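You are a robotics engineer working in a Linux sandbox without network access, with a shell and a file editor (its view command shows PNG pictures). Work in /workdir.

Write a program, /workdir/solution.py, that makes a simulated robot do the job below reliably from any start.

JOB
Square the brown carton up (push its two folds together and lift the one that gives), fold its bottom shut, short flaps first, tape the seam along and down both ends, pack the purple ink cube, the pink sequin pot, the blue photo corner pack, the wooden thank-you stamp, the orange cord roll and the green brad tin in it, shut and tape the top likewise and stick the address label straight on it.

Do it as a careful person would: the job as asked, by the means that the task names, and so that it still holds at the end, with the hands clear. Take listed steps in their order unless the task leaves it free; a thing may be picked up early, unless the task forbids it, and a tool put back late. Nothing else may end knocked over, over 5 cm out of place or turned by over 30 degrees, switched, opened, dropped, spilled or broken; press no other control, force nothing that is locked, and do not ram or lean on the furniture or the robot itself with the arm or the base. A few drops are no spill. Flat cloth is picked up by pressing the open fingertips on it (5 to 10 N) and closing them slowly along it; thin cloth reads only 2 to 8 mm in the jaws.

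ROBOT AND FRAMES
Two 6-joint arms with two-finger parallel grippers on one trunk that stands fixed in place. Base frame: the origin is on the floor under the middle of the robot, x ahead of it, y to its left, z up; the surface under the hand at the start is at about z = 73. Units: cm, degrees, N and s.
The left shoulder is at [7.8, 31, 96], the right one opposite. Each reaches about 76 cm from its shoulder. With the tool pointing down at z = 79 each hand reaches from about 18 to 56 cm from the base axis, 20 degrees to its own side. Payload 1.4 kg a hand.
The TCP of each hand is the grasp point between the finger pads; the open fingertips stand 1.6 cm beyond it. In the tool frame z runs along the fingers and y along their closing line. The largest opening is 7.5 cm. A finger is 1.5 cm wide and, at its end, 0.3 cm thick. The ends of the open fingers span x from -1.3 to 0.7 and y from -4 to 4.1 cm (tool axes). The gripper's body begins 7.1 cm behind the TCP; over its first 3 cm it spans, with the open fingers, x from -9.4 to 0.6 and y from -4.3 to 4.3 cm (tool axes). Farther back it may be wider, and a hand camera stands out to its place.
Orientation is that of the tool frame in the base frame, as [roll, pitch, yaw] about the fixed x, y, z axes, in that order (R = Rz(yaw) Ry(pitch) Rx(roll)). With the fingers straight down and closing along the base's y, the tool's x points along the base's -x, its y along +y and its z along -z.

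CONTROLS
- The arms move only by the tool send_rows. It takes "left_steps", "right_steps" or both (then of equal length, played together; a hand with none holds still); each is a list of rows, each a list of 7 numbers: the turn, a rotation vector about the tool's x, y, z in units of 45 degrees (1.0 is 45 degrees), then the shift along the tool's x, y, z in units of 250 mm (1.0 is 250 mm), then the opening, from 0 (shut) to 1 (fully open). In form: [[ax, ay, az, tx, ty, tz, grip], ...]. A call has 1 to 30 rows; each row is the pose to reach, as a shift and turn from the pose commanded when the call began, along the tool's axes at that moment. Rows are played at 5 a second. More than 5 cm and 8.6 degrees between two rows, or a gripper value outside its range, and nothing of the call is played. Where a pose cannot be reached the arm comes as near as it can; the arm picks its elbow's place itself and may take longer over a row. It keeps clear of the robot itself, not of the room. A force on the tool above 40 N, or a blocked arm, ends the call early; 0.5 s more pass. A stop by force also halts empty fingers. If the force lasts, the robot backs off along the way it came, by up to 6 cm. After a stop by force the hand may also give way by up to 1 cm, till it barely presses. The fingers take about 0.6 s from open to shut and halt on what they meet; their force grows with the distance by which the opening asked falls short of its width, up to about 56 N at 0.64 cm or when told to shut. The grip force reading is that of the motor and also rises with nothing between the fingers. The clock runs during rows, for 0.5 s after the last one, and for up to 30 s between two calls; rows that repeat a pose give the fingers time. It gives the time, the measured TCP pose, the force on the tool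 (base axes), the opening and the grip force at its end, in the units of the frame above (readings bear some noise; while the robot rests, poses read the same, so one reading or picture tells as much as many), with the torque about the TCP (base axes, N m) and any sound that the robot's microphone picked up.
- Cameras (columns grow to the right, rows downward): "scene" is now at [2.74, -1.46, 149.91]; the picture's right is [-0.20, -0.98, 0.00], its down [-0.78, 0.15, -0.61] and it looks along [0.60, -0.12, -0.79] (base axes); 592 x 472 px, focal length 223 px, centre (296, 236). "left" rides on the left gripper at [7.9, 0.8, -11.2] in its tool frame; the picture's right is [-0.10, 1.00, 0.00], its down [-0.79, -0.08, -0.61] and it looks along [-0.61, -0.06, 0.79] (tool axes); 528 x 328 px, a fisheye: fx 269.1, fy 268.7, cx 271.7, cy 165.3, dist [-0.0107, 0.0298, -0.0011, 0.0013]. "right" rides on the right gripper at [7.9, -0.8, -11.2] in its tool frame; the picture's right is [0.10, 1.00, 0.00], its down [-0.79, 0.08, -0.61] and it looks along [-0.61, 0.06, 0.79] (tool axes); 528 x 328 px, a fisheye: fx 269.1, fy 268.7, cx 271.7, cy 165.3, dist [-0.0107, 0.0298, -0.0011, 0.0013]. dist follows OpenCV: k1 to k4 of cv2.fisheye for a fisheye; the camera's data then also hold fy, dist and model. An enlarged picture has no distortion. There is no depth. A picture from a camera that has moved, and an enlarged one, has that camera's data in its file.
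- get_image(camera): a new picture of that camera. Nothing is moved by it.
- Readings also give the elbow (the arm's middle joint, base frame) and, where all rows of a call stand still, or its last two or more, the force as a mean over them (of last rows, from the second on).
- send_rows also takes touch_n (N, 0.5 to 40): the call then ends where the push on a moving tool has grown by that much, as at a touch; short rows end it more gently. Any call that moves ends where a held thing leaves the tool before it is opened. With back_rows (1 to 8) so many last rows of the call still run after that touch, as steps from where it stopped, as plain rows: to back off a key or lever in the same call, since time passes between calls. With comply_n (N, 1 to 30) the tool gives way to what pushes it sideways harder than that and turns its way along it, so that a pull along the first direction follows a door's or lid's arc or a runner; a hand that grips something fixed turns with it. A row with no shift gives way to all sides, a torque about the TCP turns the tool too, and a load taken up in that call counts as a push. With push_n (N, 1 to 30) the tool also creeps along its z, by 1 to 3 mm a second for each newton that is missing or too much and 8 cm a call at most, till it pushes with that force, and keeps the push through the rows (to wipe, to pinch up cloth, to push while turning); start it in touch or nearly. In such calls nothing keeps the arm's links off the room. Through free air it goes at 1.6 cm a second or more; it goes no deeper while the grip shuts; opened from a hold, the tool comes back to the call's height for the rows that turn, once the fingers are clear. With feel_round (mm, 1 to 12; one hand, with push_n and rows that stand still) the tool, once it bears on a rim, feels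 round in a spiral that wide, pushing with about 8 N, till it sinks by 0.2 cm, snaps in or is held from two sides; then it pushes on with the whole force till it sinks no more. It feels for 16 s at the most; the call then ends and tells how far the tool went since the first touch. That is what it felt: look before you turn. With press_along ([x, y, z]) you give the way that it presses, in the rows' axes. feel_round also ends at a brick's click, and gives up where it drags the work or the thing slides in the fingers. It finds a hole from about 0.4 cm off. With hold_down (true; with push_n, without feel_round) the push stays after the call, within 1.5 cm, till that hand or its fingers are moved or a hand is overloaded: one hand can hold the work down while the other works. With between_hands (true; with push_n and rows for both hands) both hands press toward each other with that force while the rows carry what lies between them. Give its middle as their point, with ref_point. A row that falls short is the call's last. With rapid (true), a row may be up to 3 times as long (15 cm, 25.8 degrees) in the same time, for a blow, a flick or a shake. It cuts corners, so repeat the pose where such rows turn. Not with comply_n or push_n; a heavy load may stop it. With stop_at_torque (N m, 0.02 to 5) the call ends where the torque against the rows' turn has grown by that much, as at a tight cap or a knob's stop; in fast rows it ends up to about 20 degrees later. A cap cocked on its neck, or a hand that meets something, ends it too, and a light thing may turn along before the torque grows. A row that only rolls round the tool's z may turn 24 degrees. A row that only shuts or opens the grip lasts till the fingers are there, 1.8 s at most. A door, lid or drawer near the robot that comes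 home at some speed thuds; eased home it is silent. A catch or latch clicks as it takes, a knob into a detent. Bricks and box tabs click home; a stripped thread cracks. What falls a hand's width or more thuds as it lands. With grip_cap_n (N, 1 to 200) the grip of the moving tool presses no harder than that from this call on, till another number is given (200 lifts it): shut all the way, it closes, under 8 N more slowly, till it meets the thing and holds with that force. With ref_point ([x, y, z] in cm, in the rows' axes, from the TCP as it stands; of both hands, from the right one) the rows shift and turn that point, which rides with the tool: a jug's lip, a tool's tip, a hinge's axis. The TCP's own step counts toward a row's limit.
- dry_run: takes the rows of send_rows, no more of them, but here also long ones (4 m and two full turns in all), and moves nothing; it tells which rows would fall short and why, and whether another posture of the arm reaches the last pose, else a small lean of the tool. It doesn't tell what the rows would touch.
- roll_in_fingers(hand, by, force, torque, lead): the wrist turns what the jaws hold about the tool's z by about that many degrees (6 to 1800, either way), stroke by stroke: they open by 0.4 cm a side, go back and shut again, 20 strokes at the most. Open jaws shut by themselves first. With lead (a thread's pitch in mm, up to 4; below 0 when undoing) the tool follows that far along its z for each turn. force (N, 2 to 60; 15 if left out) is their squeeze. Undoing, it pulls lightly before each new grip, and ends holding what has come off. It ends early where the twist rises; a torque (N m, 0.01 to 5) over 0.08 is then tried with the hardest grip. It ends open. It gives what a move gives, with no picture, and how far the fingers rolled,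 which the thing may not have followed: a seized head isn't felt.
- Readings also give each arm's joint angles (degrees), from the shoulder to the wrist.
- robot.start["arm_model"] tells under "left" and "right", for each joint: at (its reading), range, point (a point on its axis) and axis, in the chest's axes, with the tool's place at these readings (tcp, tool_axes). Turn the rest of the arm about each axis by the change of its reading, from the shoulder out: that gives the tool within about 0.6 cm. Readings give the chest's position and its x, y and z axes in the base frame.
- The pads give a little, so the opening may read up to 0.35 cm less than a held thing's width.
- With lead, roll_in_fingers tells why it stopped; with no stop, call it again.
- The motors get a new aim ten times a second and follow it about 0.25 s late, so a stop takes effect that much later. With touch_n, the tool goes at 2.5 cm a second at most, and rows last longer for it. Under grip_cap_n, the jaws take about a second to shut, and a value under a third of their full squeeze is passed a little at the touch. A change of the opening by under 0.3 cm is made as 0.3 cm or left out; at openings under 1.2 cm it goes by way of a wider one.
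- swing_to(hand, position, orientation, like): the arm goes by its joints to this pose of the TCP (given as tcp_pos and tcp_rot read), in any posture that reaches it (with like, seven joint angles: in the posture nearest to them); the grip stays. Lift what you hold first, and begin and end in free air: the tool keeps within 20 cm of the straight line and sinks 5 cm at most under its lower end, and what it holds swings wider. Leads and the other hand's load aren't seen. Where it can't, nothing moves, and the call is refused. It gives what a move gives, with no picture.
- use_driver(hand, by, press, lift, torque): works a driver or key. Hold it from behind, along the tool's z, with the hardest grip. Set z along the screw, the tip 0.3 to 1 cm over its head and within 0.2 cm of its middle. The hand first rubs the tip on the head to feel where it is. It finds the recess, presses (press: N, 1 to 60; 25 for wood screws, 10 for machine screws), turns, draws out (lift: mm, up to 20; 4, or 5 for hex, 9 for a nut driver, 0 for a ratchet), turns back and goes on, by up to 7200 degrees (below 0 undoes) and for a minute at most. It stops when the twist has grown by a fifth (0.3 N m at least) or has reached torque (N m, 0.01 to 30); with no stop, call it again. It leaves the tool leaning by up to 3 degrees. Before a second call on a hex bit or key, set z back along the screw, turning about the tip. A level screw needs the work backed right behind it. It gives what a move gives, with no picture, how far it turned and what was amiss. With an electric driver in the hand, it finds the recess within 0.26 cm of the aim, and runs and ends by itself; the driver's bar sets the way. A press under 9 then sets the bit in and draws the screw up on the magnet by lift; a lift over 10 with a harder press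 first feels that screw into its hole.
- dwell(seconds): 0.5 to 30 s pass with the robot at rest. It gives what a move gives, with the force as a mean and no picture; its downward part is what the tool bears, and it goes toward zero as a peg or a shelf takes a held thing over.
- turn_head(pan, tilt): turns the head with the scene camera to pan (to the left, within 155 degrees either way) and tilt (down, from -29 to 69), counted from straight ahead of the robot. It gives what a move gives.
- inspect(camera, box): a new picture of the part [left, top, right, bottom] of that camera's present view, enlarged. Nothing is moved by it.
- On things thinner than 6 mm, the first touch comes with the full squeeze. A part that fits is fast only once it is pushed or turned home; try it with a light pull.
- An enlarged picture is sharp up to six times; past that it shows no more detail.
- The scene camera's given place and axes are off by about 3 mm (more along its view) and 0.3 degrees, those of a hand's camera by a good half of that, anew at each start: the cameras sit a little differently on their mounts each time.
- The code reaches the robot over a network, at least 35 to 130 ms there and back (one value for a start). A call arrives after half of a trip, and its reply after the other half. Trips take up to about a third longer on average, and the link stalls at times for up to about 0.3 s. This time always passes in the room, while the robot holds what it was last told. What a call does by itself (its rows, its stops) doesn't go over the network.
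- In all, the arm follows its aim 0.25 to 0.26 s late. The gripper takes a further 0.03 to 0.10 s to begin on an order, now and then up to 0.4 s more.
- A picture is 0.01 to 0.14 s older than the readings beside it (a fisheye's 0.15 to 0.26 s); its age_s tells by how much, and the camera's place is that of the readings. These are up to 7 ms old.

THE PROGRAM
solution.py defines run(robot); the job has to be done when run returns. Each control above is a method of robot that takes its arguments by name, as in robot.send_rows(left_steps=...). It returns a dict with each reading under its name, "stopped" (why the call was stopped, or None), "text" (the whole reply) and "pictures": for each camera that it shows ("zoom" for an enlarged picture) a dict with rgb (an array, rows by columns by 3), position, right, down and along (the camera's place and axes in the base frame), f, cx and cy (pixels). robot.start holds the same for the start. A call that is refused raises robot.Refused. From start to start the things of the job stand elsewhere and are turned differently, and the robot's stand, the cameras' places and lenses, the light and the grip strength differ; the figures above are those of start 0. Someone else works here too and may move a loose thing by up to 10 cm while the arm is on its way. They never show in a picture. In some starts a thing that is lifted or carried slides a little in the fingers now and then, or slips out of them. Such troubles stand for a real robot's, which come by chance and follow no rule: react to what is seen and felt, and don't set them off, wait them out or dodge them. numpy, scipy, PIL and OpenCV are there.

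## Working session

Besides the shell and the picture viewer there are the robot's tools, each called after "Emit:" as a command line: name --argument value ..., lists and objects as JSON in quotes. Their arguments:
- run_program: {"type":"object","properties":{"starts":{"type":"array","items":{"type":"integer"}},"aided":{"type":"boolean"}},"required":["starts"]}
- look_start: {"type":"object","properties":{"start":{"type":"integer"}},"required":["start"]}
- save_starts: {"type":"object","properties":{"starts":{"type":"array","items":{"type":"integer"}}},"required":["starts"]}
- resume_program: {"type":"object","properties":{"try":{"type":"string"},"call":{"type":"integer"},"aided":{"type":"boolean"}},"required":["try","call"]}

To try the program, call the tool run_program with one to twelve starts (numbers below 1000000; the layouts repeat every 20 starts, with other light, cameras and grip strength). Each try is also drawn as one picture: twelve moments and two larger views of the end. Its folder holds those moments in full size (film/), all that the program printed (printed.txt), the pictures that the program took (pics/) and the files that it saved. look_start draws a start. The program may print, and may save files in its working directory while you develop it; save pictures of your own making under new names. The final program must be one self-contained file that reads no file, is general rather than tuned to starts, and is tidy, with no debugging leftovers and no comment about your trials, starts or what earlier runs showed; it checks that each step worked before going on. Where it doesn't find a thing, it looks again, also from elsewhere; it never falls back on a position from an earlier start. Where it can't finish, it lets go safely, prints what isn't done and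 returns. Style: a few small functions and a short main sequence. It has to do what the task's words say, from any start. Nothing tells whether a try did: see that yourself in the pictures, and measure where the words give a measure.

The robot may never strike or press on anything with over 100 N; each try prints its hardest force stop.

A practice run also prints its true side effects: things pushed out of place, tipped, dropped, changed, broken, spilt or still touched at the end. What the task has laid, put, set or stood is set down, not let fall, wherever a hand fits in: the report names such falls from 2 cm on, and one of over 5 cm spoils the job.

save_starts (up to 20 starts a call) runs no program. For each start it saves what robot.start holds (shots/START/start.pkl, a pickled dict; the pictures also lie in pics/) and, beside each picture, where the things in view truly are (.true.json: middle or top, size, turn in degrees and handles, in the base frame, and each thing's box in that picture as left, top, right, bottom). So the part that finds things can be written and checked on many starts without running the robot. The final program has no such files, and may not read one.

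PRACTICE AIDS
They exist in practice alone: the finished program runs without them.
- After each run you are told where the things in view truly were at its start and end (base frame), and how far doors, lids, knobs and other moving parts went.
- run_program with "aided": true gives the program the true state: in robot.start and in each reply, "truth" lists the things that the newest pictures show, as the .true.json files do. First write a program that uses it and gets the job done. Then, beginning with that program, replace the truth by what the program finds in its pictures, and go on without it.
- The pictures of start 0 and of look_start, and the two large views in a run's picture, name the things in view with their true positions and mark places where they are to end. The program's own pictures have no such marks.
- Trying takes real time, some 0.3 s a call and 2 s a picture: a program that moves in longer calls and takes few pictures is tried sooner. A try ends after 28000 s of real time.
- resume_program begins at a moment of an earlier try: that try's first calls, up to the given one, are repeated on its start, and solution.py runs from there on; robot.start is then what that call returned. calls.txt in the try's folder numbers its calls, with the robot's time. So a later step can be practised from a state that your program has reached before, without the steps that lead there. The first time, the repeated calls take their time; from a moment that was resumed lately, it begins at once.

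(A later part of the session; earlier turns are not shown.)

View /workdir/runs/105_start20/film.png

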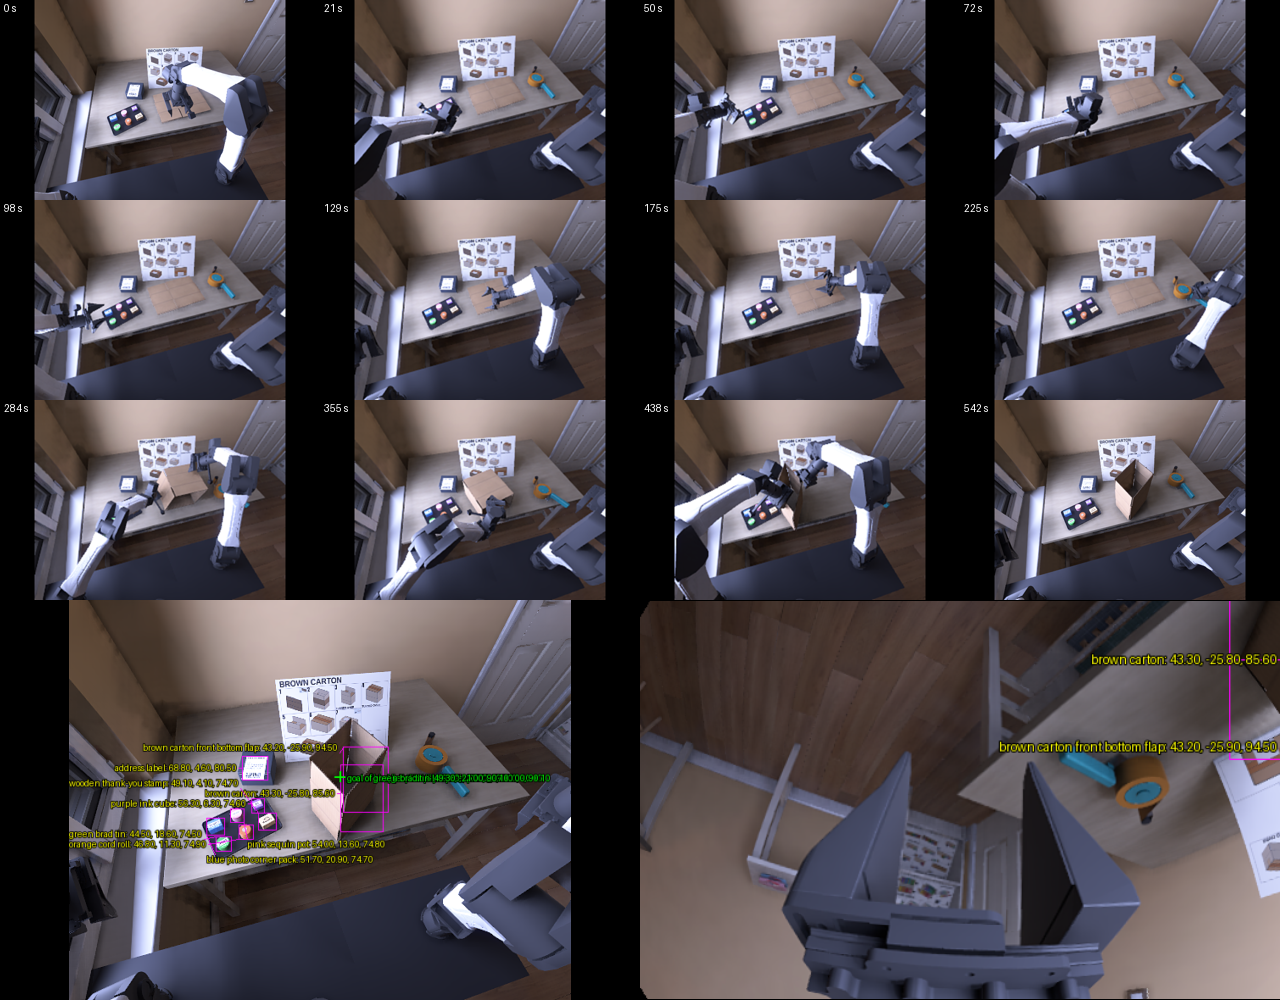

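```bash
cd /workdir; sed -n '168,184p' runs/105_start20/calls.txt | cut -c1-250; sed -n '/==== set_up/,$p' runs/105_start22/log.txt | cut -c1-200 | grep -v "touch\|meet\|\] lean\| err \[.*true\|REACH" | head -150
```

```text
168 373.5 s send_rows
169 373.6 s inspect
170 379.9 s send_rows
171 386.6 s send_rows
172 388.4 s send_rows
173 389.2 s send_rows
174 389.9 s send_rows
175 390.7 s send_rows
176 391.5 s send_rows
177 392.3 s send_rows
178 393.1 s send_rows
179 393.9 s send_rows
180 394.7 s send_rows
181 395.5 s send_rows
182 396.5 s send_rows
183 398.9 s send_rows
184 401.3 s send_rows
[105] ==== set_up wall 420 cpu 10
[105] ==== square_up wall 420 cpu 10
[105] easiest left (8, 38, 0) margin 19.0 gap 2.6
[107]  C[54.3, -15.0, 73.2] yaw-98 tilt0 w 2.0
[107] carton (0, 0) [ 54.2 -15.8] -7.8 skew 0.6 fit [89.] moved [ 0.  -0.  -0.1] err [-0.1 -0.8  0.2]
[107] confirm 88.9 88.9
[116]  C[53.4, -22.1, 73.2] yaw-98 tilt0 w 2.0
[116] carton (0, 0) [ 53.3 -22.9] -7.5 skew 2.5 fit [79.] moved [0.1 0.1 0.2] err [-0.1 -0.8  0.5]
[116] easiest left (0, 35, 30) margin 39.0 gap 2.4
[116] easiest right (0, 20, 20) margin 43.0 gap 1.6
[119]  C[53.4, -22.1, 73.2] yaw-98 tilt0 w 2.0
[119] carton (0, 0) [ 53.3 -22.9] -7.5 skew -0.9 fit [85.] moved [-0. -0. -0.] err [-0.1 -0.8  0.5]
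[119] confirm 85.3 85.4
[140] 10.1 [ -0.1 -14.8   0.6] [ 0.  10.1  9.1] 76.0
[141] 19.3 [ -4.2 -13.8   2.1] [-0.7  8.6  7. ] 78.3
[142] 37.6 [-1.  -4.6  0.3] [-0.4  9.1  6.9] 82.5
[143] 63.1 [-0.2 -2.8  0.3] [0.2 8.3 7.6] 86.9
[143] span 31.4
[145] 98 r [ 50.2 -30.   88.3] err [ 0.2 -0.9 -0.3] rerr [-2.5 -0.6  0.1] F [ 2.9 -4.1  0. ] o 7.5
[145]  C[50.8, -22.0, 73.9] yaw-96 tilt3 w 105.7
[149] press r [ 50.3 -29.6  87.8] err [ 0.3 -0.5  0.2] rerr [-1.4 -0.9  0.1] F [ 0.2 -1.9  5. ] o 7.5
[149]  C[51.0, -22.4, 73.9] yaw-95 tilt4 w 110.2
[160]  C[51.4, -20.7, 73.2] yaw-92 tilt0 w 135.0
[163]  C[50.4, -20.2, 73.2] yaw-94 tilt0 w 92.9
[163] carton (1, 0) [ 50.5 -20.2] -4.7 skew 3.5 fit [75. 46.] moved [-0.5  2.3  3. ] err [ 0.1 -0.  -0.7]
[163] ==== stand_up wall 626 cpu 12
[163] easiest left (40, 20, 0) margin 15.0 gap 4.2
[167] 0.3
[167]  C[49.9, -20.1, 73.4] yaw-94 tilt3 bbf=-14 w 91.9
[168] [ 0.5  0.7 -2.5]
[168]  C[43.6, -17.2, 78.3] yaw-88 tilt24 w 91.9
[169] [-1.5  1.4 -1.5]
[169]  C[31.4, -14.8, 87.3] yaw-79 tilt74 w 91.3
[170] [ 0.5 -1.3 -0.3]
[170]  C[30.9, -14.7, 86.3] yaw-79 tilt75 w 91.3
[171] [-3.3  2.1 -0.4]
[171]  C[37.7, -13.8, 85.7] yaw-79 tilt90 bbf=4 w 89.2
[172]  C[37.7, -13.7, 85.6] yaw-78 tilt90 w 89.2
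[174]  C[37.7, -13.7, 85.6] yaw-78 tilt90 w 89.2
[174] carton (2, 0) [ 45.3 -12.7] 12.1 skew -1.0 fit [79. 56.] moved [-0.7  0.5  0.9] err [ 0.1 -0.6  0.1]
[174] ==== seal wall 682 cpu 13
[174] ==== fold_short_flaps wall 682 cpu 13
[174] easiest left (0,) margin 35.0 gap 2.6
[174] easiest right (12,) margin 18.0 gap 1.2
[191] 90 [ 0.8 -0.7  3.8] [ 1.9 -1.6  3.4] [ 0.5 -0.8  0. ] [-0.7  0.7 -0.1]
[191]  C[37.6, -13.2, 85.6] yaw-79 tilt90 lbf=96 rbf=98 w 87.6
[198] 140 [ 3.1 -2.5  2.8] [-0.5  2.3  1.5] [-0.4  0.9 -0.5] [ 0.2 -0.6 -0.3]
[198]  C[37.6, -13.2, 85.6] yaw-79 tilt90 lbf=145 rbf=146 w 87.6
[205]  C[37.6, -13.2, 85.6] yaw-78 tilt90 w 88.1
[205] carton (2, 180) [ 45.1 -12.5] 13.6 skew -3.7 fit [74. 67.] moved [-0.2  0.2  1.5] err [ 0.  -0.9  1.6]
[205] ==== fold_long_flaps wall 800 cpu 15
[205] easiest left (52, 0, -18) margin 15.0 gap 17.4
[205] easiest right (48, 0, -12) margin 4.0 gap 16.7
[209]  C[37.6, -13.2, 85.6] yaw-78 tilt90 lbf=88 rbf=89 w 88.1
[209] carton (2, 180) [ 45.3 -12.5] 13.0 skew -1.6 fit [69.] moved [ 0.2  0.  -0.6] err [ 0.2 -0.9  1. ]
[209] confirm 69.3 68.7
[211] -10 [ 0.2 -0.7  0.2] [-0.7  0.2  0.7] [0.  0.  0.2] [ 0.  -0.   0.1] C[37.6, -13.2, 85.6] -78.0 90 
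[212] -4 [ 2.  -2.1  0.3] [-1.1  0.2 -0.7] [-0.1 -0.  -0.3] [-0.  -0.1 -0.1] C[37.6, -13.2, 85.6] -78.0 90 
[213] 1 [ 2.7 -1.9  1.1] [-2.4  0.8 -0.5] [-0. -0. -0.] [ 0.  0. -0.] C[37.6, -13.2, 85.6] -78.0 90 
[214] 6 [ 2.7 -1.7  0.2] [-2.9  1.1 -1.1] [0.2 0.  0. ] [-0.1  0.   0. ] C[37.5, -13.2, 85.6] -78.0 90 
[215] 11 [ 3.3 -1.5  2.3] [-4.4  1.2  0.3] [0.5 0.  0.2] [-0.3  0.   0.1] C[37.5, -13.2, 85.6] -78.0 90 
[216] 16 [3.7 0.  1.4] [-2.8 -1.9  1.9] [0.4 0.1 0.3] [-0.4  0.   0.2] C[37.5, -13.2, 85.6] -78.0 90 f7 b8
[217] 21 [6.6 0.8 2.7] [-4.3 -2.9  4.5] [0.6 0.  0.5] [-0.4  0.1  0.3] C[37.5, -13.2, 85.6] -78.0 90 f12 b11
[218] 27 [6.2 4.5 5.3] [-4.6 -5.4  8.7] [ 0.7 -0.   0.6] [-0.3  0.   0.4] C[37.4, -13.2, 85.6] -78.0 90 f19 b15
[219] 34 [3.7 8.2 9.8] [-2.8 -4.5  8.1] [ 0.4 -0.1  0.7] [0.4 0.1 0.1] C[37.4, -13.2, 85.6] -78.0 90 f32 b24
[220] 41 [1.1 4.4 7.3] [ 0.7 -4.9  7.2] [-0.6 -0.4  0.2] [0.5 0.1 0.1] C[37.4, -13.2, 85.6] -78.0 90 b39 f40
[221] 47 [1.7 2.8 5.6] [-0.  -2.3  7. ] [-0.7 -0.3  0.1] [0.4 0.1 0.1] C[37.4, -13.2, 85.6] -78.0 90 b46 f45
[222] 53 [-0.4  2.3  6.5] [-0.3 -1.3  7.3] [-0.5 -0.3  0.2] [0.1 0.2 0.1] C[37.4, -13.2, 85.6] -78.0 90 b51 f50
[223] 60 [-0.1  0.4  6.1] [-3.5  0.2  5.8] [-0.  -0.3  0.3] [-0.4  0.2  0.1] C[37.6, -13.2, 85.6] -78.0 90 f54 b56
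[224] 68 [ 1.  -1.1  6.8] [-4.3 -0.5  6. ] [ 0.3 -0.3  0.7] [-0.4  0.2  0.2] C[37.6, -13.2, 85.6] -78.0 90 f63 b59
[225] 76 [ 1.7 -0.9  6.8] [-2.8  0.7  6.1] [ 0.1 -0.3  0.4] [-0.3  0.1  0.1] C[37.6, -13.2, 85.6] -78.0 90 f73 b71
[226] 83 [ 1.2 -1.6  6.9] [-4.1  0.2  4.8] [ 0.  -0.2  0.2] [-0.1  0.   0.1] C[37.6, -13.2, 85.6] -78.0 90 f81 b81
[227] 88 [ 1.  -0.8  8.3] [-4.7  1.   6.7] [ 0.1 -0.1  0.3] [-0.1  0.   0.1] C[37.7, -13.2, 85.6] -78.0 90 f86 b85
[228] 90 [ 0.3 -0.4  7.6] [-1.4 -1.7  6.8] [ 0.1 -0.1  0.2] [-0.1 -0.   0.1] C[37.7, -13.2, 85.6] -78.0 90 f89 b90
[230] back [-0.9  0.8 -0.1] [ 1.9 -1.8  2.2] C[37.7, -13.2, 85.6] -78.0 90 f72 b70
[231] back [-0.7  1.1 -0.8] [2.9 0.6 0.5] C[37.6, -13.2, 85.6] -78.0 90 f54 b56
[232] back [-1.9  1.4 -1.3] [ 1.5  0.2 -0.3] C[37.6, -13.2, 85.6] -78.0 90 f53 b53
[236]  C[37.6, -13.2, 85.6] yaw-78 tilt90 w 87.4
[236] carton (2, 280) [ 45.2 -12.4] 12.8 skew -3.0 fit [79. 49.] moved [ 0.1  0.1 -0.8] err [ 0.2 -0.8  0.8]
[236] ==== slide wall 935 cpu 17
[236] easiest left (-1, 55, 8.8, 90) margin 19.0 gap 12.9
[238]  C[37.6, -13.2, 85.6] yaw-78 tilt90 lbf=89 fbf=53 bbf=53 rbf=89 w 87.4
[238] carton (2, 280) [ 45.3 -12.4] 12.5 skew -3.4 fit [78.] moved [ 0.1 -0.  -0.4] err [ 0.2 -0.8  0.5]
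[238] confirm 78.4 78.3
[240] pinch 0.2 [-0.8 -0.8 -0.1] C[37.7, -13.7, 85.6] -78.0 90 f51 b53
[241] slid 0.2 [0.9 1.1 2.8] C[41.3, -22.7, 85.6] -54.0 90 f51 b53
[245]  C[41.3, -22.7, 85.6] yaw-54 tilt90 fbf=51 w 90.0
[245] carton (2, 280) [ 47.7 -18.9] 36.0 skew -3.2 fit [86. 86.] moved [ 0.2 -0.4 -1. ] err [ 0.2 -0.7  0. ]
[246] ==== hold_and_tape wall 982 cpu 19
[246] easiest left (5.5, 42) margin 32.0 gap 14.8
[252]  C[41.3, -22.7, 85.6] yaw-54 tilt90 lbf=89 fbf=51 bbf=53 rbf=89 w 87.5
[252] carton (2, 280) [ 47.7 -19. ] 36.6 skew -2.7 fit [66.] moved [ 0.  -0.   0.6] err [ 0.2 -0.8  0.6]
[252] confirm 63.7 65.8
[254] 45 [0.  5.5 4.2] [ 1.6 -1.5  0.1] 7.2 C[41.3, -22.7, 85.6] -54.0 90 f51 b53
[256] 55 [0.  5.6 3.3] [ 0.8 -1.5  2.4] 5.9 C[41.3, -22.7, 85.6] -54.0 90 f58 b57
[258] 63 [-0.   5.9  2.1] [0.2 1.2 3.8] 5.0 C[41.4, -22.6, 85.6] -54.0 90 f69 b70
[260] 72 [-0.1  6.1  1.1] [-0.5  0.8  4.1] 4.4 C[41.4, -22.6, 85.6] -54.0 90 f79 b80
[262] 81 [-0.1  6.2 -0. ] [ 0.7 -1.2  7.8] 4.0 C[41.4, -22.6, 85.6] -54.0 90 f90 b90
[264] 90 [-0.3  6.2 -0.3] [-3.7  5.  18.1] 3.7 C[41.4, -22.6, 85.6] -54.0 90 f90 b90
[265] press 12 [-0.3  6.2 -0.3] [-3.7  4.8 18.3] C[41.4, -22.6, 85.6] -54.0 90 f90 b90
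[266] press 15.3 [-0.2  6.4 -0.6] [-3.3  3.7 21.1] C[41.4, -22.6, 85.6] -54.0 90 f90 b90
[266] ==== gun wall 1028 cpu 20
[271] gun 2.2 [ 1.1 -1.5  2.8] [44.6, -63.0, 75.9] yaw 25.0 tilt 0 z [73.0, 78.8] [ 44.6 -63.8  73. ] 26.0
[273] ==== tape wall 1058 cpu 20
[273] TIGHT way right 0.9 23
[277] pose [-1.1  0.8  0.6  0.8  0.2  1.1] 83.9
[277] roller seen [ -0.5 -13.6   2.9] true [  0.2 -14.8   2.1]
[299] easiest left (8.5, -110, 36, -180) margin 16.0 gap 1.2
[304] press 0 [5.  8.3 1.2] [-4.3  2.8  1.1] C[41.4, -22.6, 85.6] -54.0 90 b90 f90
[305] press 7.0 [5.  8.3 0.9] [ 2.   0.8 10.5] C[41.4, -22.6, 85.6] -54.0 90 b90 f90
[306] press 12.2 [5.  8.4 0.6] [ 0.8  0.7 17.2] C[41.4, -22.6, 85.6] -54.0 90 b90 f90
[329] SOUND heard: snap
[342]  C[43.9, -23.5, 85.6] yaw-46 tilt90 fbf=90 w 90.0
[342] carton (2, 360) [ 49.7 -18.9] 44.6 skew -2.6 fit [74.] moved [2.  0.1 8.5] err [ 0.3 -0.7  0.6]
[343] tape seen [7.7 7.6 7.6 7.5 7.5 7.7 7.6 7.7 7.5 7.6 7.5 7.6 7.5 7.5 7.6 7.5 7.6 7.5 7.6 7.6 7.8 5.3 5.4 5.5]
[343] ==== turn_over wall 1344 cpu 22
[343] ==== quarter_turn wall 1344 cpu 22
[343] easiest left (55, -12) margin 19.0 gap 5.5
[343] easiest right (45, 50) margin -38.0 gap 11.8
[344] SETBACK the right hand does not reach there
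[347]  C[43.9, -23.5, 85.6] yaw-46 tilt90 fbf=90 w 90.0
[347] carton (2, 360) [ 49.7 -18.9] 44.6 skew -2.7 fit [59. 74. 70.] moved [-0.  0. -0.] err [ 0.3 -0.7  0.6]
[347] ==== quarter_turn wall 1367 cpu 24
[347] easiest left (55, -12) margin 19.0 gap 5.5
[347] easiest right (45, 50) margin -38.0 gap 11.8
[348] SETBACK the right hand does not reach there
[351]  C[43.9, -23.5, 85.6] yaw-46 tilt90 fbf=90 w 90.0
[351] carton (2, 360) [ 49.7 -18.9] 44.7 skew -2.9 fit [59. 73. 70.] moved [-0.  -0.   0.1] err [ 0.3 -0.7  0.7]
[351] ==== quarter_turn wall 1396 cpu 25
[351] easiest left (55, -12) margin 19.0 gap 5.5
[351] easiest right (45, 50) margin -38.0 gap 11.8
[352] SETBACK the right hand does not reach there
[355]  C[43.9, -23.5, 85.6] yaw-46 tilt90 fbf=90 w 90.0
[355] carton (2, 360) [ 49.7 -18.9] 44.6 skew -2.9 fit [62. 73. 70.] moved [ 0.  0. -0.] err [ 0.3 -0.7  0.6]
[355] ==== quarter_turn wall 1424 cpu 27
[355] easiest left (55, -12) margin 19.0 gap 5.5
[355] easiest right (45, 50) margin -38.0 gap 11.8
[356] SETBACK the right hand does not reach there
[359]  C[43.9, -23.5, 85.6] yaw-46 tilt90 fbf=90 w 90.0
[359] carton (2, 360) [ 49.7 -18.9] 44.6 skew -3.0 fit [61. 73. 70.] moved [-0.   0.  -0.1] err [ 0.3 -0.7  0.6]
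[359] ==== quarter_turn wall 1456 cpu 28
[359] easiest left (55, -12) margin 19.0 gap 5.5
[359] easiest right (45, 50) margin -38.0 gap 11.8
[360] SETBACK the right hand does not reach there
[363]  C[43.9, -23.5, 85.6] yaw-46 tilt90 fbf=90 w 90.0
[363] carton (2, 360) [ 49.7 -18.9] 44.7 skew -3.0 fit [56. 74. 70.] moved [0.  0.  0.2] err [ 0.3 -0.7  0.7]
[364] easiest right (0, (24, 0), 0) margin 18.0 gap 5.0
[368] gun 2.2 [-0.7  0.5  2.6] [44.3, -63.2, 75.9] yaw 24.0 tilt 0 z [73.0, 78.8] [ 44.3 -63.9  73. ] 25.5
```

```bash
cd /workdir; sed -n '/^\[306\]/,/^\[342\]/p' runs/105_start22/log.txt | cut -c1-200; for s in 25 36; do echo == $s; grep "====\|SETBACK\|STOPPED\|SOUND\|REACH\|carton (\|TIGHT\|confirm" runs/105_start$s/log.txt | cut -c1-150 | grep -v "^\[[0-9]*\] ==== pack" ; done
```

```text
[306] press 12.2 [5.  8.4 0.6] [ 0.8  0.7 17.2] C[41.4, -22.6, 85.6] -54.0 90 b90 f90
[307] -0.6 1.2 err [0.1 0.6 0.5] true [ 0.6 -0.1  1.1] F [-1. -1. 13.] C[41.4, -22.6, 85.6] -54.0 90 b9
[308] 0.6 1.2 err [ 0.2 -0.1  0.5] true [0.8 0.3 1.2] F [ 0. -1. 12.] heard: rip C[41.4, -22.6, 85.6] -54.0 90 b9
[309] 1.8 1.2 err [ 0.4 -0.5  0.5] true [1.  0.9 1.2] F [ 0. -2. 10.] C[41.4, -22.6, 85.6] -54.0 90 b9
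[310] 3.0 1.2 err [ 0.3 -0.4  0.5] true [1.1 2.  1.2] F [-0. -1. 10.] heard: rip C[41.4, -22.6, 85.6] -54.0 90 b9
[311] 4.2 1.2 err [ 0.2 -0.1  0.5] true [0.9 3.4 1.3] F [ 1. -2. 11.] C[41.4, -22.6, 85.6] -54.0 90 b9
[312] 5.4 1.2 err [0.  0.  0.5] true [0.7 4.6 1.3] F [ 1. -1.  8.] heard: rip C[41.4, -22.6, 85.6] -54.0 90 b9
[313] 6.6 1.2 err [-0.2 -0.   0.4] true [0.5 5.6 1.3] F [-1. -0. 10.] heard: rip C[41.4, -22.6, 85.6] -54.0 90 b9
[314] 7.8 1.2 err [-0.1 -0.1  0.4] true [0.5 6.8 1.2] F [-0.  0. 12.] C[41.4, -22.6, 85.6] -54.0 90 b9
[315] 9.0 1.2 err [-0.2 -0.1  0.3] true [0.4 7.8 1.2] F [0. 1. 9.] heard: rip C[41.4, -22.6, 85.6] -54.0 90 b9
[316] 10.2 1.2 err [-0.3 -0.3  0.2] true [0.3 8.8 1.2] F [-0.  1.  9.] C[41.4, -22.6, 85.6] -54.0 90 b9
[317] 10.8 1.2 err [-0.5 -0.6  0.4] true [0.2 9.2 1.2] F [-2. -1.  3.] C[41.4, -22.6, 85.7] -54.0 90 b9
[318] 11.5 2.2 err [-0.1  0.2  0.1] true [ 0.6 10.8  1.7] F [-0.  0.  2.] C[41.4, -22.6, 85.7] -54.0 90 b9
[319] 14 2 err [ 0.   0.1 -0.1] true [ 0.7 13.3  1.4] F [-1. -1. -1.] C[41.4, -22.6, 85.7] -54.0 90 b9
[320] 14 -0.7 err [-0.2 -0.   0. ] true [ 0.6 13.1 -1.2] F [-0. -0.  1.] C[41.4, -22.6, 85.7] -54.0 90 b9
[321] 12.6 -0.7 err [-0.3 -0.1 -0.1] true [ 0.7 12.1 -1.4] F [2. 4. 1.] C[41.9, -22.8, 85.7] -52.0 90 b9
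[322] 12.6 -0.7 err [-0.3 -0.4 -0.1] true [ 0.7 12.3 -1.4] F [0. 6. 1.] heard: rip C[42.0, -22.9, 85.7] -52.0 90 b9
[323] 12.6 -1.4 err [-0.  -0.4  0.2] true [ 0.9 12.3 -1.9] F [-0.  6.  2.] C[42.0, -22.9, 85.6] -52.0 90 b9
[324] 12.6 -2.1 err [ 0.  -0.4  0.1] true [ 1.1 12.2 -2.7] F [-1.  5.  1.] heard: rip C[42.0, -22.9, 85.6] -52.0 90 b9
[325] 12.6 -2.8 err [ 0.  -0.3  0.1] true [ 1.1 12.1 -3.3] F [-0.  6.  2.] C[42.0, -22.9, 85.6] -52.0 90 b9
[326] 12.6 -3.5 err [ 0.  -0.3  0. ] true [ 1.1 12.1 -4. ] F [-1.  6.  2.] heard: rip C[42.0, -22.9, 85.6] -52.0 90 b9
[327] 12.6 -4.2 err [ 0.  -0.3  0. ] true [ 1.1 12.2 -4.9] F [-1.  6.  2.] C[42.0, -22.9, 85.6] -52.0 90 b9
[328] 12.6 -4.9 err [-0.1 -0.3  0.1] true [ 1.  12.2 -5.4] F [-0.  6.  1.] C[42.1, -22.9, 85.6] -52.0 90 b9
[329] SOUND heard: snap
[329] 12.6 -4.9 err [-0.2 -1.   0.1] true [ 0.9 12.4 -5.6] F [-2.  6. -1.] heard: snap C[43.9, -23.5, 85.6] -46.0 90 b9
[330] 13.1 -4.9 err [ 0.6  0.1 -0.1] true [ 1.7 13.6 -5.8] F [ 0. -0. -1.] C[43.9, -23.5, 85.7] -46.0 90 b9
[331] 15.6 -4.9 err [ 0.2  0.1 -0.1] true [ 1.7 15.9 -5.8] F [-1. -1. -0.] C[43.9, -23.5, 85.7] -46.0 90 b9
[332] 15.6 4 err [ 0.1  0.  -0.2] true [ 1.6 15.8  3. ] F [-1. -1. -0.] C[43.9, -23.5, 85.7] -46.0 90 b9
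[342]  C[43.9, -23.5, 85.6] yaw-46 tilt90 fbf=90 w 90.0
== 25
[0] ==== prepare wall 0 cpu 0
[6] carton (0, 0) [ 50.9 -16.1] 2.4 skew -0.4 fit [89.] moved [6.1 0.9 2.4] err [0.3 0.6 0.4]
[6] ==== calibrate wall 24 cpu 1
[91] ==== move_gun wall 373 cpu 9
[105] carton (0, 0) [ 51.1 -16.1] 2.0 skew -1.2 fit [91.] moved [ 0.2 -0.  -0.4] err [ 0.5  0.6 -0. ]
[105] ==== set_up wall 428 cpu 9
[105] ==== square_up wall 428 cpu 9
[107] carton (0, 0) [ 50.9 -16. ] 2.6 skew -0.8 fit [82.] moved [-0.2  0.1  0.7] err [0.3 0.7 0.6]
[107] confirm 82.2 82.2
[117] carton (0, 0) [ 51.3 -23. ] 3.1 skew 3.1 fit [76.] moved [-0.1  0.4  1.1] err [0.3 0.6 1.1]
[120] carton (0, 0) [ 51.3 -23. ] 3.0 skew 5.1 fit [88.] moved [ 0.   0.  -0.1] err [0.3 0.6 1. ]
[120] confirm 88.4 88.4
[162] carton (1, 0) [ 49.8 -20.5] 1.3 skew 2.8 fit [84. 47.] moved [-1.2  2.   1.3] err [ 0.4  1.1 -0.7]
[162] ==== stand_up wall 638 cpu 12
[166] STOPPED stopped in row 3 (left hand): the held thing left the tool; the commanded pose is now the measured one
[173] carton (2, 0) [ 40.9 -15.9] 4.9 skew -4.5 fit [76. 61.] moved [-0.1 -0.4  1.9] err [0.7 0.  1.9]
[173] ==== seal wall 688 cpu 13
[173] ==== fold_short_flaps wall 688 cpu 13
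[205] carton (2, 180) [ 40.8 -15.8] 4.9 skew -2.0 fit [70. 61.] moved [-0.1  0.1 -0. ] err [0.7 0.5 0.9]
[205] ==== fold_long_flaps wall 818 cpu 14
[209] carton (2, 180) [ 40.8 -15.8] 5.2 skew -2.5 fit [70.] moved [0.  0.  0.4] err [0.7 0.5 1.2]
[209] confirm 71.5 70.2
[236] carton (2, 280) [ 41.  -15.8] 5.0 skew -2.9 fit [75. 50.] moved [0.2 0.  0.1] err [ 0.6  0.3 -0. ]
[236] ==== slide wall 957 cpu 17
[238] carton (2, 280) [ 41.  -15.7] 4.9 skew -2.7 fit [74.] moved [-0.   0.1 -0.1] err [ 0.6  0.4 -0.1]
[238] confirm 73.6 73.7
[245] carton (2, 280) [ 42.2 -19.2] 36.5 skew -3.9 fit [83. 85.] moved [ 1.3 -3.4 31.5] err [ 0.8  0.3 -0.5]
[246] ==== hold_and_tape wall 1003 cpu 19
[252] carton (2, 280) [ 42.2 -19.3] 36.8 skew -2.8 fit [66.] moved [-0.1 -0.1  0.3] err [ 0.8  0.2 -0.2]
[252] confirm 66.2 65.7
[267] ==== gun wall 1053 cpu 20
[272] ==== tape wall 1087 cpu 20
[272] TIGHT way right 0.9 23
[331] SOUND heard: snap
[344] carton (2, 360) [ 42.5 -19.3] 38.7 skew -2.6 fit [74.] moved [ 0.3 -0.1  2.2] err [0.7 0.3 0.7]
[345] ==== turn_over wall 1404 cpu 22
[345] ==== quarter_turn wall 1404 cpu 22
[366] carton (3, 0) [ 40.4 -17.2] 45.9 skew 3.2 fit [85. 43. 58.] moved [-0.2 -0.3  2.2] err [0.5 0.4 0.9]
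[366] ==== quarter_turn wall 1485 cpu 24
[388] carton (4, 0) [ 42.1 -24.8] 7.1 skew 1.7 fit [83. 68.] moved [0.1 0.2 0.1] err [0.4 0.4 0.1]
[397] STOPPED stopped in row 3 (left hand): the force on the tool changed by as much as was asked; the commanded pose now lies on the row's line, as f
[403] carton (4, 0) [ 42.  -24.8] 7.1 skew 1.8 fit [83.] moved [-0.   0.  -0.1] err [0.4 0.4 0.1]
[413] STOPPED stopped in row 8 (right hand): the force on the tool changed by as much as was asked; the commanded pose now lies on the row's line, as 
[419] carton (4, 0) [ 43. -25.] 9.9 skew 1.8 fit [82.] moved [ 1.  -0.2  2.8] err [0.6 0.2 0.9]
[428] STOPPED stopped in row 8 (right hand): the force on the tool changed by as much as was asked; the commanded pose now lies on the row's line, as 
[435] carton (4, 0) [ 43.  -24.9] 9.7 skew 1.8 fit [83.] moved [-0.   0.  -0.2] err [0.6 0.2 0.7]
[448] STOPPED stopped in row 8 (right hand): the force on the tool changed by as much as was asked; the commanded pose now lies on the row's line, as 
[461] STOPPED stopped in row 3 (left hand): the force on the tool changed by as much as was asked; the commanded pose now lies on the row's line, as f
[467] carton (4, 0) [ 43. -25.] 10.0 skew 1.5 fit [83.] moved [ 0.  -0.   0.3] err [0.6 0.2 1. ]
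[478] STOPPED stopped in row 8 (right hand): the force on the tool changed by as much as was asked; the commanded pose now lies on the row's line, as 
[495] STOPPED stopped in row 3 (left hand): the force on the tool changed by as much as was asked; the commanded pose now lies on the row's line, as f
[501] carton (4, 0) [ 43.1 -25. ] 9.4 skew 1.9 fit [83.] moved [ 0.1  0.  -0.6] err [0.7 0.2 0.4]
[512] STOPPED stopped in row 8 (right hand): the force on the tool changed by as much as was asked; the commanded pose now lies on the row's line, as 
[518] carton (4, 0) [ 43.  -24.9] 9.5 skew 1.9 fit [83.] moved [-0.1  0.1  0.1] err [0.6 0.3 0.5]
[528] STOPPED stopped in row 8 (right hand): the force on the tool changed by as much as was asked; the commanded pose now lies on the row's line, as 
[537] carton (4, 0) [ 43. -25.] 9.8 skew 1.7 fit [84.] moved [ 0.  -0.1  0.3] err [0.6 0.2 0.8]
[537] ==== seal wall 2395 cpu 39
[537] ==== slide wall 2395 cpu 39
[540] carton (4, 0) [ 43.3 -25.7] 9.8 skew -2.0 fit [57.] moved [ 0.2 -0.7 -0. ] err [ 0.8 -0.5  0.8]
[540] confirm 58.5 57.3
[547] carton (4, 0) [ 41.4 -17. ] 3.2 skew 1.6 fit [81. 81.] moved [-1.7  8.  -6.6] err [0.6 0.3 1.2]
[547] ==== fold_short_flaps wall 2444 cpu 41
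[579] carton (4, 180) [ 41.3 -16.9] 2.2 skew 1.8 fit [70. 60.] moved [-0.1  0.1 -1. ] err [0.6 0.4 0.2]
[579] ==== fold_long_flaps wall 2601 cpu 42
[583] carton (4, 180) [ 41.3 -17.1] 2.1 skew 2.5 fit [71.] moved [-0.  -0.2 -0.1] err [0.6 0.2 0.1]
[583] confirm 71.4 71.1
[610] carton (4, 280) [ 41.2 -16.8] 1.4 skew 1.8 fit [78. 55.] moved [-0.1  0.1 -0.8] err [0.5 0.3 0.4]
[610] ==== slide wall 2790 cpu 45
[612] carton (4, 280) [ 41.2 -16.8] 1.4 skew 1.9 fit [77.] moved [-0. -0.  0.] err [0.4 0.3 0.4]
[612] confirm 77.5 77.1
[620] carton (4, 280) [ 42.6 -20.3] 36.9 skew 2.3 fit [83. 83.] moved [ 1.4 -3.5 35.5] err [ 0.7  0.3 -0.1]
[621] ==== hold_and_tape wall 2845 cpu 47
[625] carton (4, 280) [ 42.6 -20.3] 37.1 skew 1.7 fit [63.] moved [ 0.  -0.   0.2] err [0.7 0.3 0.1]
[625] confirm 63.2 63.3
[639] ==== gun wall 2901 cpu 48
[644] ==== tape wall 2929 cpu 48
[644] TIGHT way right 0.9 23
[669] SOUND heard: snap
[702] SOUND heard: snap
[715] carton (4, 360) [ 42.5 -20.2] 36.9 skew 1.4 fit [70.] moved [-0.1  0.1  0. ] err [ 0.6  0.4 -0.1]
[717] ==== hold_and_tape wall 3202 cpu 51
[722] carton (4, 360) [ 42.5 -20.3] 37.0 skew 2.4 fit [63.] moved [ 0.1 -0.1  0.1] err [ 0.6  0.3 -0. ]
[722] confirm 63.5 63.3
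[736] ==== gun wall 3231 cpu 51
[742] ==== tape wall 3252 cpu 52
[799] SOUND heard: snap
[812] carton (4, 360) [ 42.5 -20.4] 37.1 skew 2.1 fit [74.] moved [ 0.  -0.2  0.3] err [0.5 0.3 0.1]
[813] ==== stick_label wall 3447 cpu 54
[814] carton (4, 360) [ 42.5 -20.3] 37.1 skew 2.3 fit [74.] moved [-0.   0.  -0.1] err [0.5 0.4 0.1]
[826] TIGHT way right 0.3 23
[843] carton (4, 360) [ 42.3 -19.5] 36.2 skew 1.6 fit [77.] moved [-0.2  0.8 -0.9] err [0.6 0.4 0.2]
[844] ==== tidy_up wall 3547 cpu 56
== 36
[0] ==== prepare wall 0 cpu 0
[6] carton (0, 0) [ 32.8 -11. ] 5.9 skew 1.1 fit [90.] moved [-5.   6.   5.9] err [ 0.  -1.3 -0.1]
[6] ==== calibrate wall 21 cpu 1
[91] ==== move_gun wall 360 cpu 9
[92] TIGHT way right 0.7 23
[105] carton (0, 0) [ 32.8 -10.9] 5.9 skew 0.4 fit [90.] moved [-0.   0.   0.1] err [-0.  -1.2 -0.1]
[105] ==== set_up wall 414 cpu 9
[105] ==== square_up wall 414 cpu 9
[107] carton (0, 0) [ 32.8 -10.9] 6.1 skew 0.3 fit [84.] moved [-0.  -0.   0.1] err [-0.  -1.2  0.1]
[107] confirm 78.4 83.5
[116] carton (0, 0) [ 33.7 -18.2] 7.0 skew -0.7 fit [79.] moved [0.1 0.  1. ] err [-0.  -1.5 -0. ]
[119] carton (0, 0) [ 33.6 -18. ] 7.0 skew -0.3 fit [86.] moved [-0.1  0.2  0. ] err [-0.1 -1.3 -0. ]
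[119] confirm 86.1 86.0
[155] carton (1, 0) [ 41.4 -20.3] -3.6 skew 4.2 fit [78. 37.] moved [-0.6  2.2 -3.6] err [ 0.2 -0.9 -0.6]
[155] ==== stand_up wall 609 cpu 12
[159] STOPPED stopped in row 4 (left hand): the held thing left the tool; the commanded pose is now the measured one
[166] carton (2, 0) [ 40.2 -15.1] 3.7 skew -5.6 fit [76. 64.] moved [-0.8  0.4  0.7] err [ 0.  -1.5  0.7]
[166] ==== seal wall 670 cpu 13
[166] ==== fold_short_flaps wall 670 cpu 13
[198] carton (2, 180) [ 40.  -14.8] 3.0 skew -0.7 fit [73. 70.] moved [-0.2  0.3 -0.7] err [-0. -1.  0.]
[198] ==== fold_long_flaps wall 800 cpu 14
[202] carton (2, 180) [ 40.  -14.8] 3.1 skew -0.9 fit [70.] moved [-0.  -0.   0.1] err [-0.1 -1.   0.1]
[202] confirm 70.7 69.9
[229] carton (2, 280) [ 39.8 -14.8] 6.0 skew -2.5 fit [82. 59.] moved [-0.2  0.   3. ] err [ 0.2 -1.4  0. ]
[229] ==== slide wall 942 cpu 17
[231] carton (2, 280) [ 39.9 -14.8] 5.9 skew -2.6 fit [84.] moved [ 0.1  0.  -0.2] err [ 0.3 -1.4 -0.1]
[231] confirm 83.5 83.6
[238] carton (2, 280) [ 42.  -19.4] 36.5 skew -2.0 fit [85. 84.] moved [ 0.  -0.9 -0.5] err [ 0.3 -1.4  0.5]
[239] ==== hold_and_tape wall 989 cpu 19
[243] carton (2, 280) [ 41.9 -19.4] 36.6 skew -3.2 fit [65.] moved [-0.1 -0.   0.1] err [ 0.3 -1.4  0.6]
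[243] confirm 65.0 65.0
[257] ==== gun wall 1033 cpu 20
[263] ==== tape wall 1062 cpu 20
[263] TIGHT way right 0.9 23
[321] SOUND heard: snap
[334] carton (2, 360) [ 42.6 -19.4] 37.8 skew -2.8 fit [75.] moved [ 0.6 -0.   1.3] err [ 0.4 -1.4 -0.2]
[335] ==== turn_over wall 1361 cpu 22
[335] ==== quarter_turn wall 1361 cpu 22
[356] carton (3, 0) [ 40.8 -17. ] 43.4 skew 2.9 fit [86. 49. 61.] moved [ 0.  -0.   0.5] err [ 0.3 -1.3 -0.6]
[356] ==== quarter_turn wall 1443 cpu 24
[377] carton (4, 0) [ 42.2 -24.7] 6.5 skew 3.0 fit [81. 70.] moved [ 0.2  0.3 -0.5] err [ 0.1 -1.4 -0.5]
[379] carton (4, 0) [ 42.2 -24.7] 6.8 skew 1.9 fit [84.] moved [-0.  -0.   0.3] err [ 0.1 -1.4 -0.2]
[389] STOPPED stopped in row 8 (right hand): the force on the tool changed by as much as was asked; the commanded pose now lies on the row's line, as 
[395] carton (4, 0) [ 43.  -24.7] 7.7 skew 2.7 fit [84.] moved [0.8 0.1 0.9] err [ 0.3 -1.6 -0.3]
[404] STOPPED stopped in row 8 (right hand): the force on the tool changed by as much as was asked; the commanded pose now lies on the row's line, as 
[419] STOPPED stopped in row 3 (left hand): the force on the tool changed by as much as was asked; the commanded pose now lies on the row's line, as f
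[425] carton (4, 0) [ 42.9 -24.7] 8.5 skew 2.6 fit [84.] moved [-0.1 -0.   0.7] err [ 0.2 -1.6  0.5]
[433] STOPPED stopped in row 8 (right hand): the force on the tool changed by as much as was asked; the commanded pose now lies on the row's line, as 
[442] STOPPED stopped in row 2 (left hand): the force on the tool changed by as much as was asked; the commanded pose now lies on the row's line, as f
[450] STOPPED stopped in row 2 (left hand): the force on the tool changed by as much as was asked; the commanded pose now lies on the row's line, as f
[458] STOPPED stopped in row 2 (left hand): the force on the tool changed by as much as was asked; the commanded pose now lies on the row's line, as f
[466] STOPPED stopped in row 2 (left hand): the force on the tool changed by as much as was asked; the commanded pose now lies on the row's line, as f
[474] STOPPED stopped in row 2 (left hand): the force on the tool changed by as much as was asked; the commanded pose now lies on the row's line, as f
[487] STOPPED stopped in row 3 (left hand): the force on the tool changed by as much as was asked; the commanded pose now lies on the row's line, as f
[494] carton (4, 0) [ 43.  -24.7] 8.2 skew 3.1 fit [84.] moved [ 0.1 -0.  -0.3] err [ 0.2 -1.6  0.2]
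[502] STOPPED stopped in row 8 (right hand): the force on the tool changed by as much as was asked; the commanded pose now lies on the row's line, as 
[517] STOPPED stopped in row 3 (left hand): the force on the tool changed by as much as was asked; the commanded pose now lies on the row's line, as f
[523] carton (4, 0) [ 42.8 -24.5] 6.6 skew 2.4 fit [84.] moved [-0.1  0.2 -1.6] err [ 0.1 -1.3 -1.4]
[531] STOPPED stopped in row 8 (right hand): the force on the tool changed by as much as was asked; the commanded pose now lies on the row's line, as 
[545] STOPPED stopped in row 3 (left hand): the force on the tool changed by as much as was asked; the commanded pose now lies on the row's line, as f
[552] carton (4, 0) [ 42.8 -24.6] 8.0 skew 2.9 fit [85.] moved [-0.1 -0.2  1.4] err [ 0.2 -1.5  0. ]
[562] STOPPED stopped in row 8 (right hand): the force on the tool changed by as much as was asked; the commanded pose now lies on the row's line, as 
[568] STOPPED stopped in row 7 (right hand): the force on the tool changed by as much as was asked; the commanded pose now lies on the row's line, as 
[576] carton (4, 0) [ 42.7 -24.7] 8.3 skew 2.5 fit [86.] moved [-0.  -0.   0.2] err [ 0.1 -1.5  0.3]
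[576] ==== seal wall 2643 cpu 44
[576] ==== slide wall 2643 cpu 44
[579] carton (4, 0) [ 42.8 -25.5] 6.9 skew -5.3 fit [56.] moved [ 0.1 -0.8 -1.4] err [ 0.2 -2.3 -1.1]
[579] confirm 57.2 56.3
[586] carton (4, 0) [ 40.9 -15.7] 3.1 skew 1.9 fit [83. 82.] moved [-0.1 -0.2  0.1] err [ 0.1 -1.3  0.1]
[586] ==== fold_short_flaps wall 2700 cpu 46
[618] carton (4, 180) [ 40.8 -15.5] 1.5 skew 2.3 fit [75. 66.] moved [-0.1  0.2 -1.7] err [ 0.2 -1.4  0.5]
[618] ==== fold_long_flaps wall 2874 cpu 47
[622] carton (4, 180) [ 40.8 -15.6] 1.9 skew 2.3 fit [71.] moved [-0.  -0.   0.4] err [ 0.1 -1.4  0.9]
[622] confirm 70.3 70.7
[649] carton (4, 280) [ 40.8 -15.5] 0.9 skew 3.0 fit [84. 64.] moved [-0.   0.  -0.6] err [ 0.2 -1.4 -0.1]
[649] ==== slide wall 3016 cpu 50
[651] carton (4, 280) [ 40.8 -15.5] 0.8 skew 2.9 fit [85.] moved [ 0.  -0.  -0.1] err [ 0.2 -1.4 -0.2]
[651] confirm 85.7 84.7
[658] carton (4, 280) [ 42.7 -20. ] 36.7 skew 2.5 fit [87. 87.] moved [ 0.7 -1.5 -0.3] err [ 0.3 -1.4 -0.3]
[659] ==== hold_and_tape wall 3073 cpu 52
[662] carton (4, 280) [ 42.6 -20.1] 37.1 skew 2.0 fit [61.] moved [-0.1 -0.1  0.4] err [ 0.2 -1.5  0.1]
[662] confirm 60.5 61.3
[675] ==== gun wall 3119 cpu 53
[682] ==== tape wall 3154 cpu 53
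[682] TIGHT way right 0.9 23
[736] SOUND heard: snap
[749] carton (4, 360) [ 42.7 -20. ] 36.7 skew 3.1 fit [77.] moved [0.  0.  0.1] err [ 0.2 -1.4 -0.3]
[750] ==== stick_label wall 3335 cpu 55
[751] carton (4, 360) [ 42.7 -20.1] 36.8 skew 3.3 fit [77.] moved [ 0. -0.  0.] err [ 0.2 -1.5 -0.2]
[765] TIGHT way right 0.3 23
[780] carton (4, 360) [ 42.6 -19.8] 36.4 skew 2.8 fit [78.] moved [-0.1  0.3 -0.4] err [ 0.3 -1.5  0.4]
[781] ==== tidy_up wall 3430 cpu 57
```

```bash
cd /workdir; sed -n '/^\[636\]/,/^\[716\]/p' runs/105_start25/log.txt | cut -c1-170; echo; sed -n '/^\[433\]/,/^\[500\]/p' runs/105_start36/log.txt | cut -c1-200
```

```text
[433] STOPPED stopped in row 8 (right hand): the force on the tool changed by as much as was asked; the commanded pose now lies on the row's line, as far along as the tool got
[433] set [-0.   0.1 -0.1] [ 2.1 -0.8  0.2] [40.9, -20.3, 75.2] yaw -82.0 tilt 7 z [73.5, 76.8] C[50.3, -22.0, 78.3] -82.0 90 b90 f90
[436] left it [41.0, -20.3, 75.0] yaw -82.0 tilt 9 z [73.4, 76.7]
[437] ==== pack wall 1905 cpu 31
[438] wooden stamp [22.3 10.4  0.2  0.3] 86.4 [22.3, 11.3, 74.7] yaw 91.0 tilt 0 z [73.4, 76.0]
[438] easiest right (2.6, 90, 0, 14) margin 16.0 gap 0.7
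[438] easiest left (2.6, -90, 0, -14) margin 42.0 gap 0.7
[440] hover [21.6 10.   0.9 -0.1] 82.3 [22.3, 11.3, 74.7] yaw 91.0 tilt 0 z [73.4, 76.0]
[442] STOPPED stopped in row 2 (left hand): the force on the tool changed by as much as was asked; the commanded pose now lies on the row's line, as far along as the tool got
[443] took 6.0 [22.3, 11.3, 74.7] yaw 91.0 tilt 0 z [73.4, 76.0]
[446] wooden stamp [22.3 10.4  0.4  0.3] 89.6 [22.3, 11.3, 74.7] yaw 91.0 tilt 0 z [73.4, 76.0]
[446] easiest right (2.6, 90, 0, 14) margin 16.0 gap 0.7
[446] easiest left (2.6, -90, 0, -14) margin 42.0 gap 0.7
[448] hover [21.4  9.9  0.7 -0.4] 79.3 [22.3, 11.3, 74.7] yaw 91.0 tilt 0 z [73.4, 76.0]
[450] STOPPED stopped in row 2 (left hand): the force on the tool changed by as much as was asked; the commanded pose now lies on the row's line, as far along as the tool got
[451] took 6.0 [22.3, 11.3, 74.7] yaw 91.0 tilt 0 z [73.4, 76.0]
[454] wooden stamp [22.3 10.4  0.4  0.3] 90.0 [22.3, 11.3, 74.7] yaw 91.0 tilt 0 z [73.4, 76.0]
[454] easiest right (2.6, 90, 0, 14) margin 16.0 gap 0.7
[454] easiest left (2.6, -90, 0, -14) margin 42.0 gap 0.7
[456] hover [21.4  9.8  0.4 -0.3] 79.3 [22.3, 11.3, 74.7] yaw 91.0 tilt 0 z [73.4, 76.0]
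[458] STOPPED stopped in row 2 (left hand): the force on the tool changed by as much as was asked; the commanded pose now lies on the row's line, as far along as the tool got
[459] took 6.0 [22.3, 11.3, 74.7] yaw 91.0 tilt 0 z [73.4, 76.0]
[462] wooden stamp [22.3 10.3  0.5  0.3] 89.2 [22.3, 11.3, 74.7] yaw 91.0 tilt 0 z [73.4, 76.0]
[462] easiest right (2.6, 90, 0, 14) margin 16.0 gap 0.7
[462] easiest left (2.6, -90, 0, -14) margin 42.0 gap 0.7
[464] hover [21.5  9.9  1.2 -0.2] 81.0 [22.3, 11.3, 74.7] yaw 91.0 tilt 0 z [73.4, 76.0]
[466] STOPPED stopped in row 2 (left hand): the force on the tool changed by as much as was asked; the commanded pose now lies on the row's line, as far along as the tool got
[467] took 6.0 [22.3, 11.3, 74.7] yaw 91.0 tilt 0 z [73.4, 76.0]
[470] wooden stamp [22.3 10.4  0.5  0.3] 89.0 [22.3, 11.3, 74.7] yaw 91.0 tilt 0 z [73.4, 76.0]
[470] easiest right (2.6, 90, 0, 14) margin 16.0 gap 0.7
[470] easiest left (2.6, -90, 0, -14) margin 42.0 gap 0.7
[472] hover [21.4  9.8  0.8 -0.4] 79.6 [22.3, 11.3, 74.7] yaw 91.0 tilt 0 z [73.4, 76.0]
[474] STOPPED stopped in row 2 (left hand): the force on the tool changed by as much as was asked; the commanded pose now lies on the row's line, as far along as the tool got
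[475] took 6.0 [22.3, 11.3, 74.7] yaw 91.0 tilt 0 z [73.4, 76.0]
[478] wooden stamp [22.3 10.4  0.4  0.3] 88.9 [22.3, 11.3, 74.7] yaw 91.0 tilt 0 z [73.4, 76.0]
[478] easiest right (2.6, 90, 0, 14) margin 16.0 gap 0.7
[478] easiest left (2.6, -90, 0, -14) margin 42.0 gap 0.7
[480] hover [21.7 10.3  0.9  0.3] 72.4 [22.3, 11.3, 74.7] yaw 91.0 tilt 0 z [73.4, 76.0]
[484] took 3.3 [23.1, 11.2, 79.7] yaw 91.0 tilt 13 z [78.0, 81.3]
[484] aside 28.0 2.0 -30 0.0
[487] STOPPED stopped in row 3 (left hand): the force on the tool changed by as much as was asked; the commanded pose now lies on the row's line, as far along as the tool got
[487] set [-0.1 -0.1 -0.5] [ 1.1 -1.3  3.1] [27.6, 2.6, 74.3] yaw 61.0 tilt 0 z [73.0, 75.6] C[50.3, -22.0, 78.2] -82.0 90 b90
[490] left it [27.6, 2.6, 74.3] yaw 61.0 tilt 0 z [73.0, 75.6]
[493] wooden stamp [ 27.6   1.6 -29.3   0.3] 80.4 [27.6, 2.6, 74.3] yaw 61.0 tilt 0 z [73.0, 75.6]
[493] easiest right (2.6, 90, 0, 0) margin 40.0 gap 2.2
[494]  C[50.3, -22.0, 78.2] yaw-82 tilt90 w 87.5
[494] carton (4, 0) [ 43.  -24.7] 8.2 skew 3.1 fit [84.] moved [ 0.1 -0.  -0.3] err [ 0.2 -1.6  0.2]
[494] easiest right (2.6, 90, 0, 0) margin 40.0 gap 2.2
[496] hover [ 27.8   1.5 -28.4   0.2] 79.4 [27.6, 2.6, 74.3] yaw 61.0 tilt 0 z [73.0, 75.6]
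[500] took 3.3 [27.7, 2.5, 78.9] yaw 61.0 tilt 0 z [77.6, 80.2]
```

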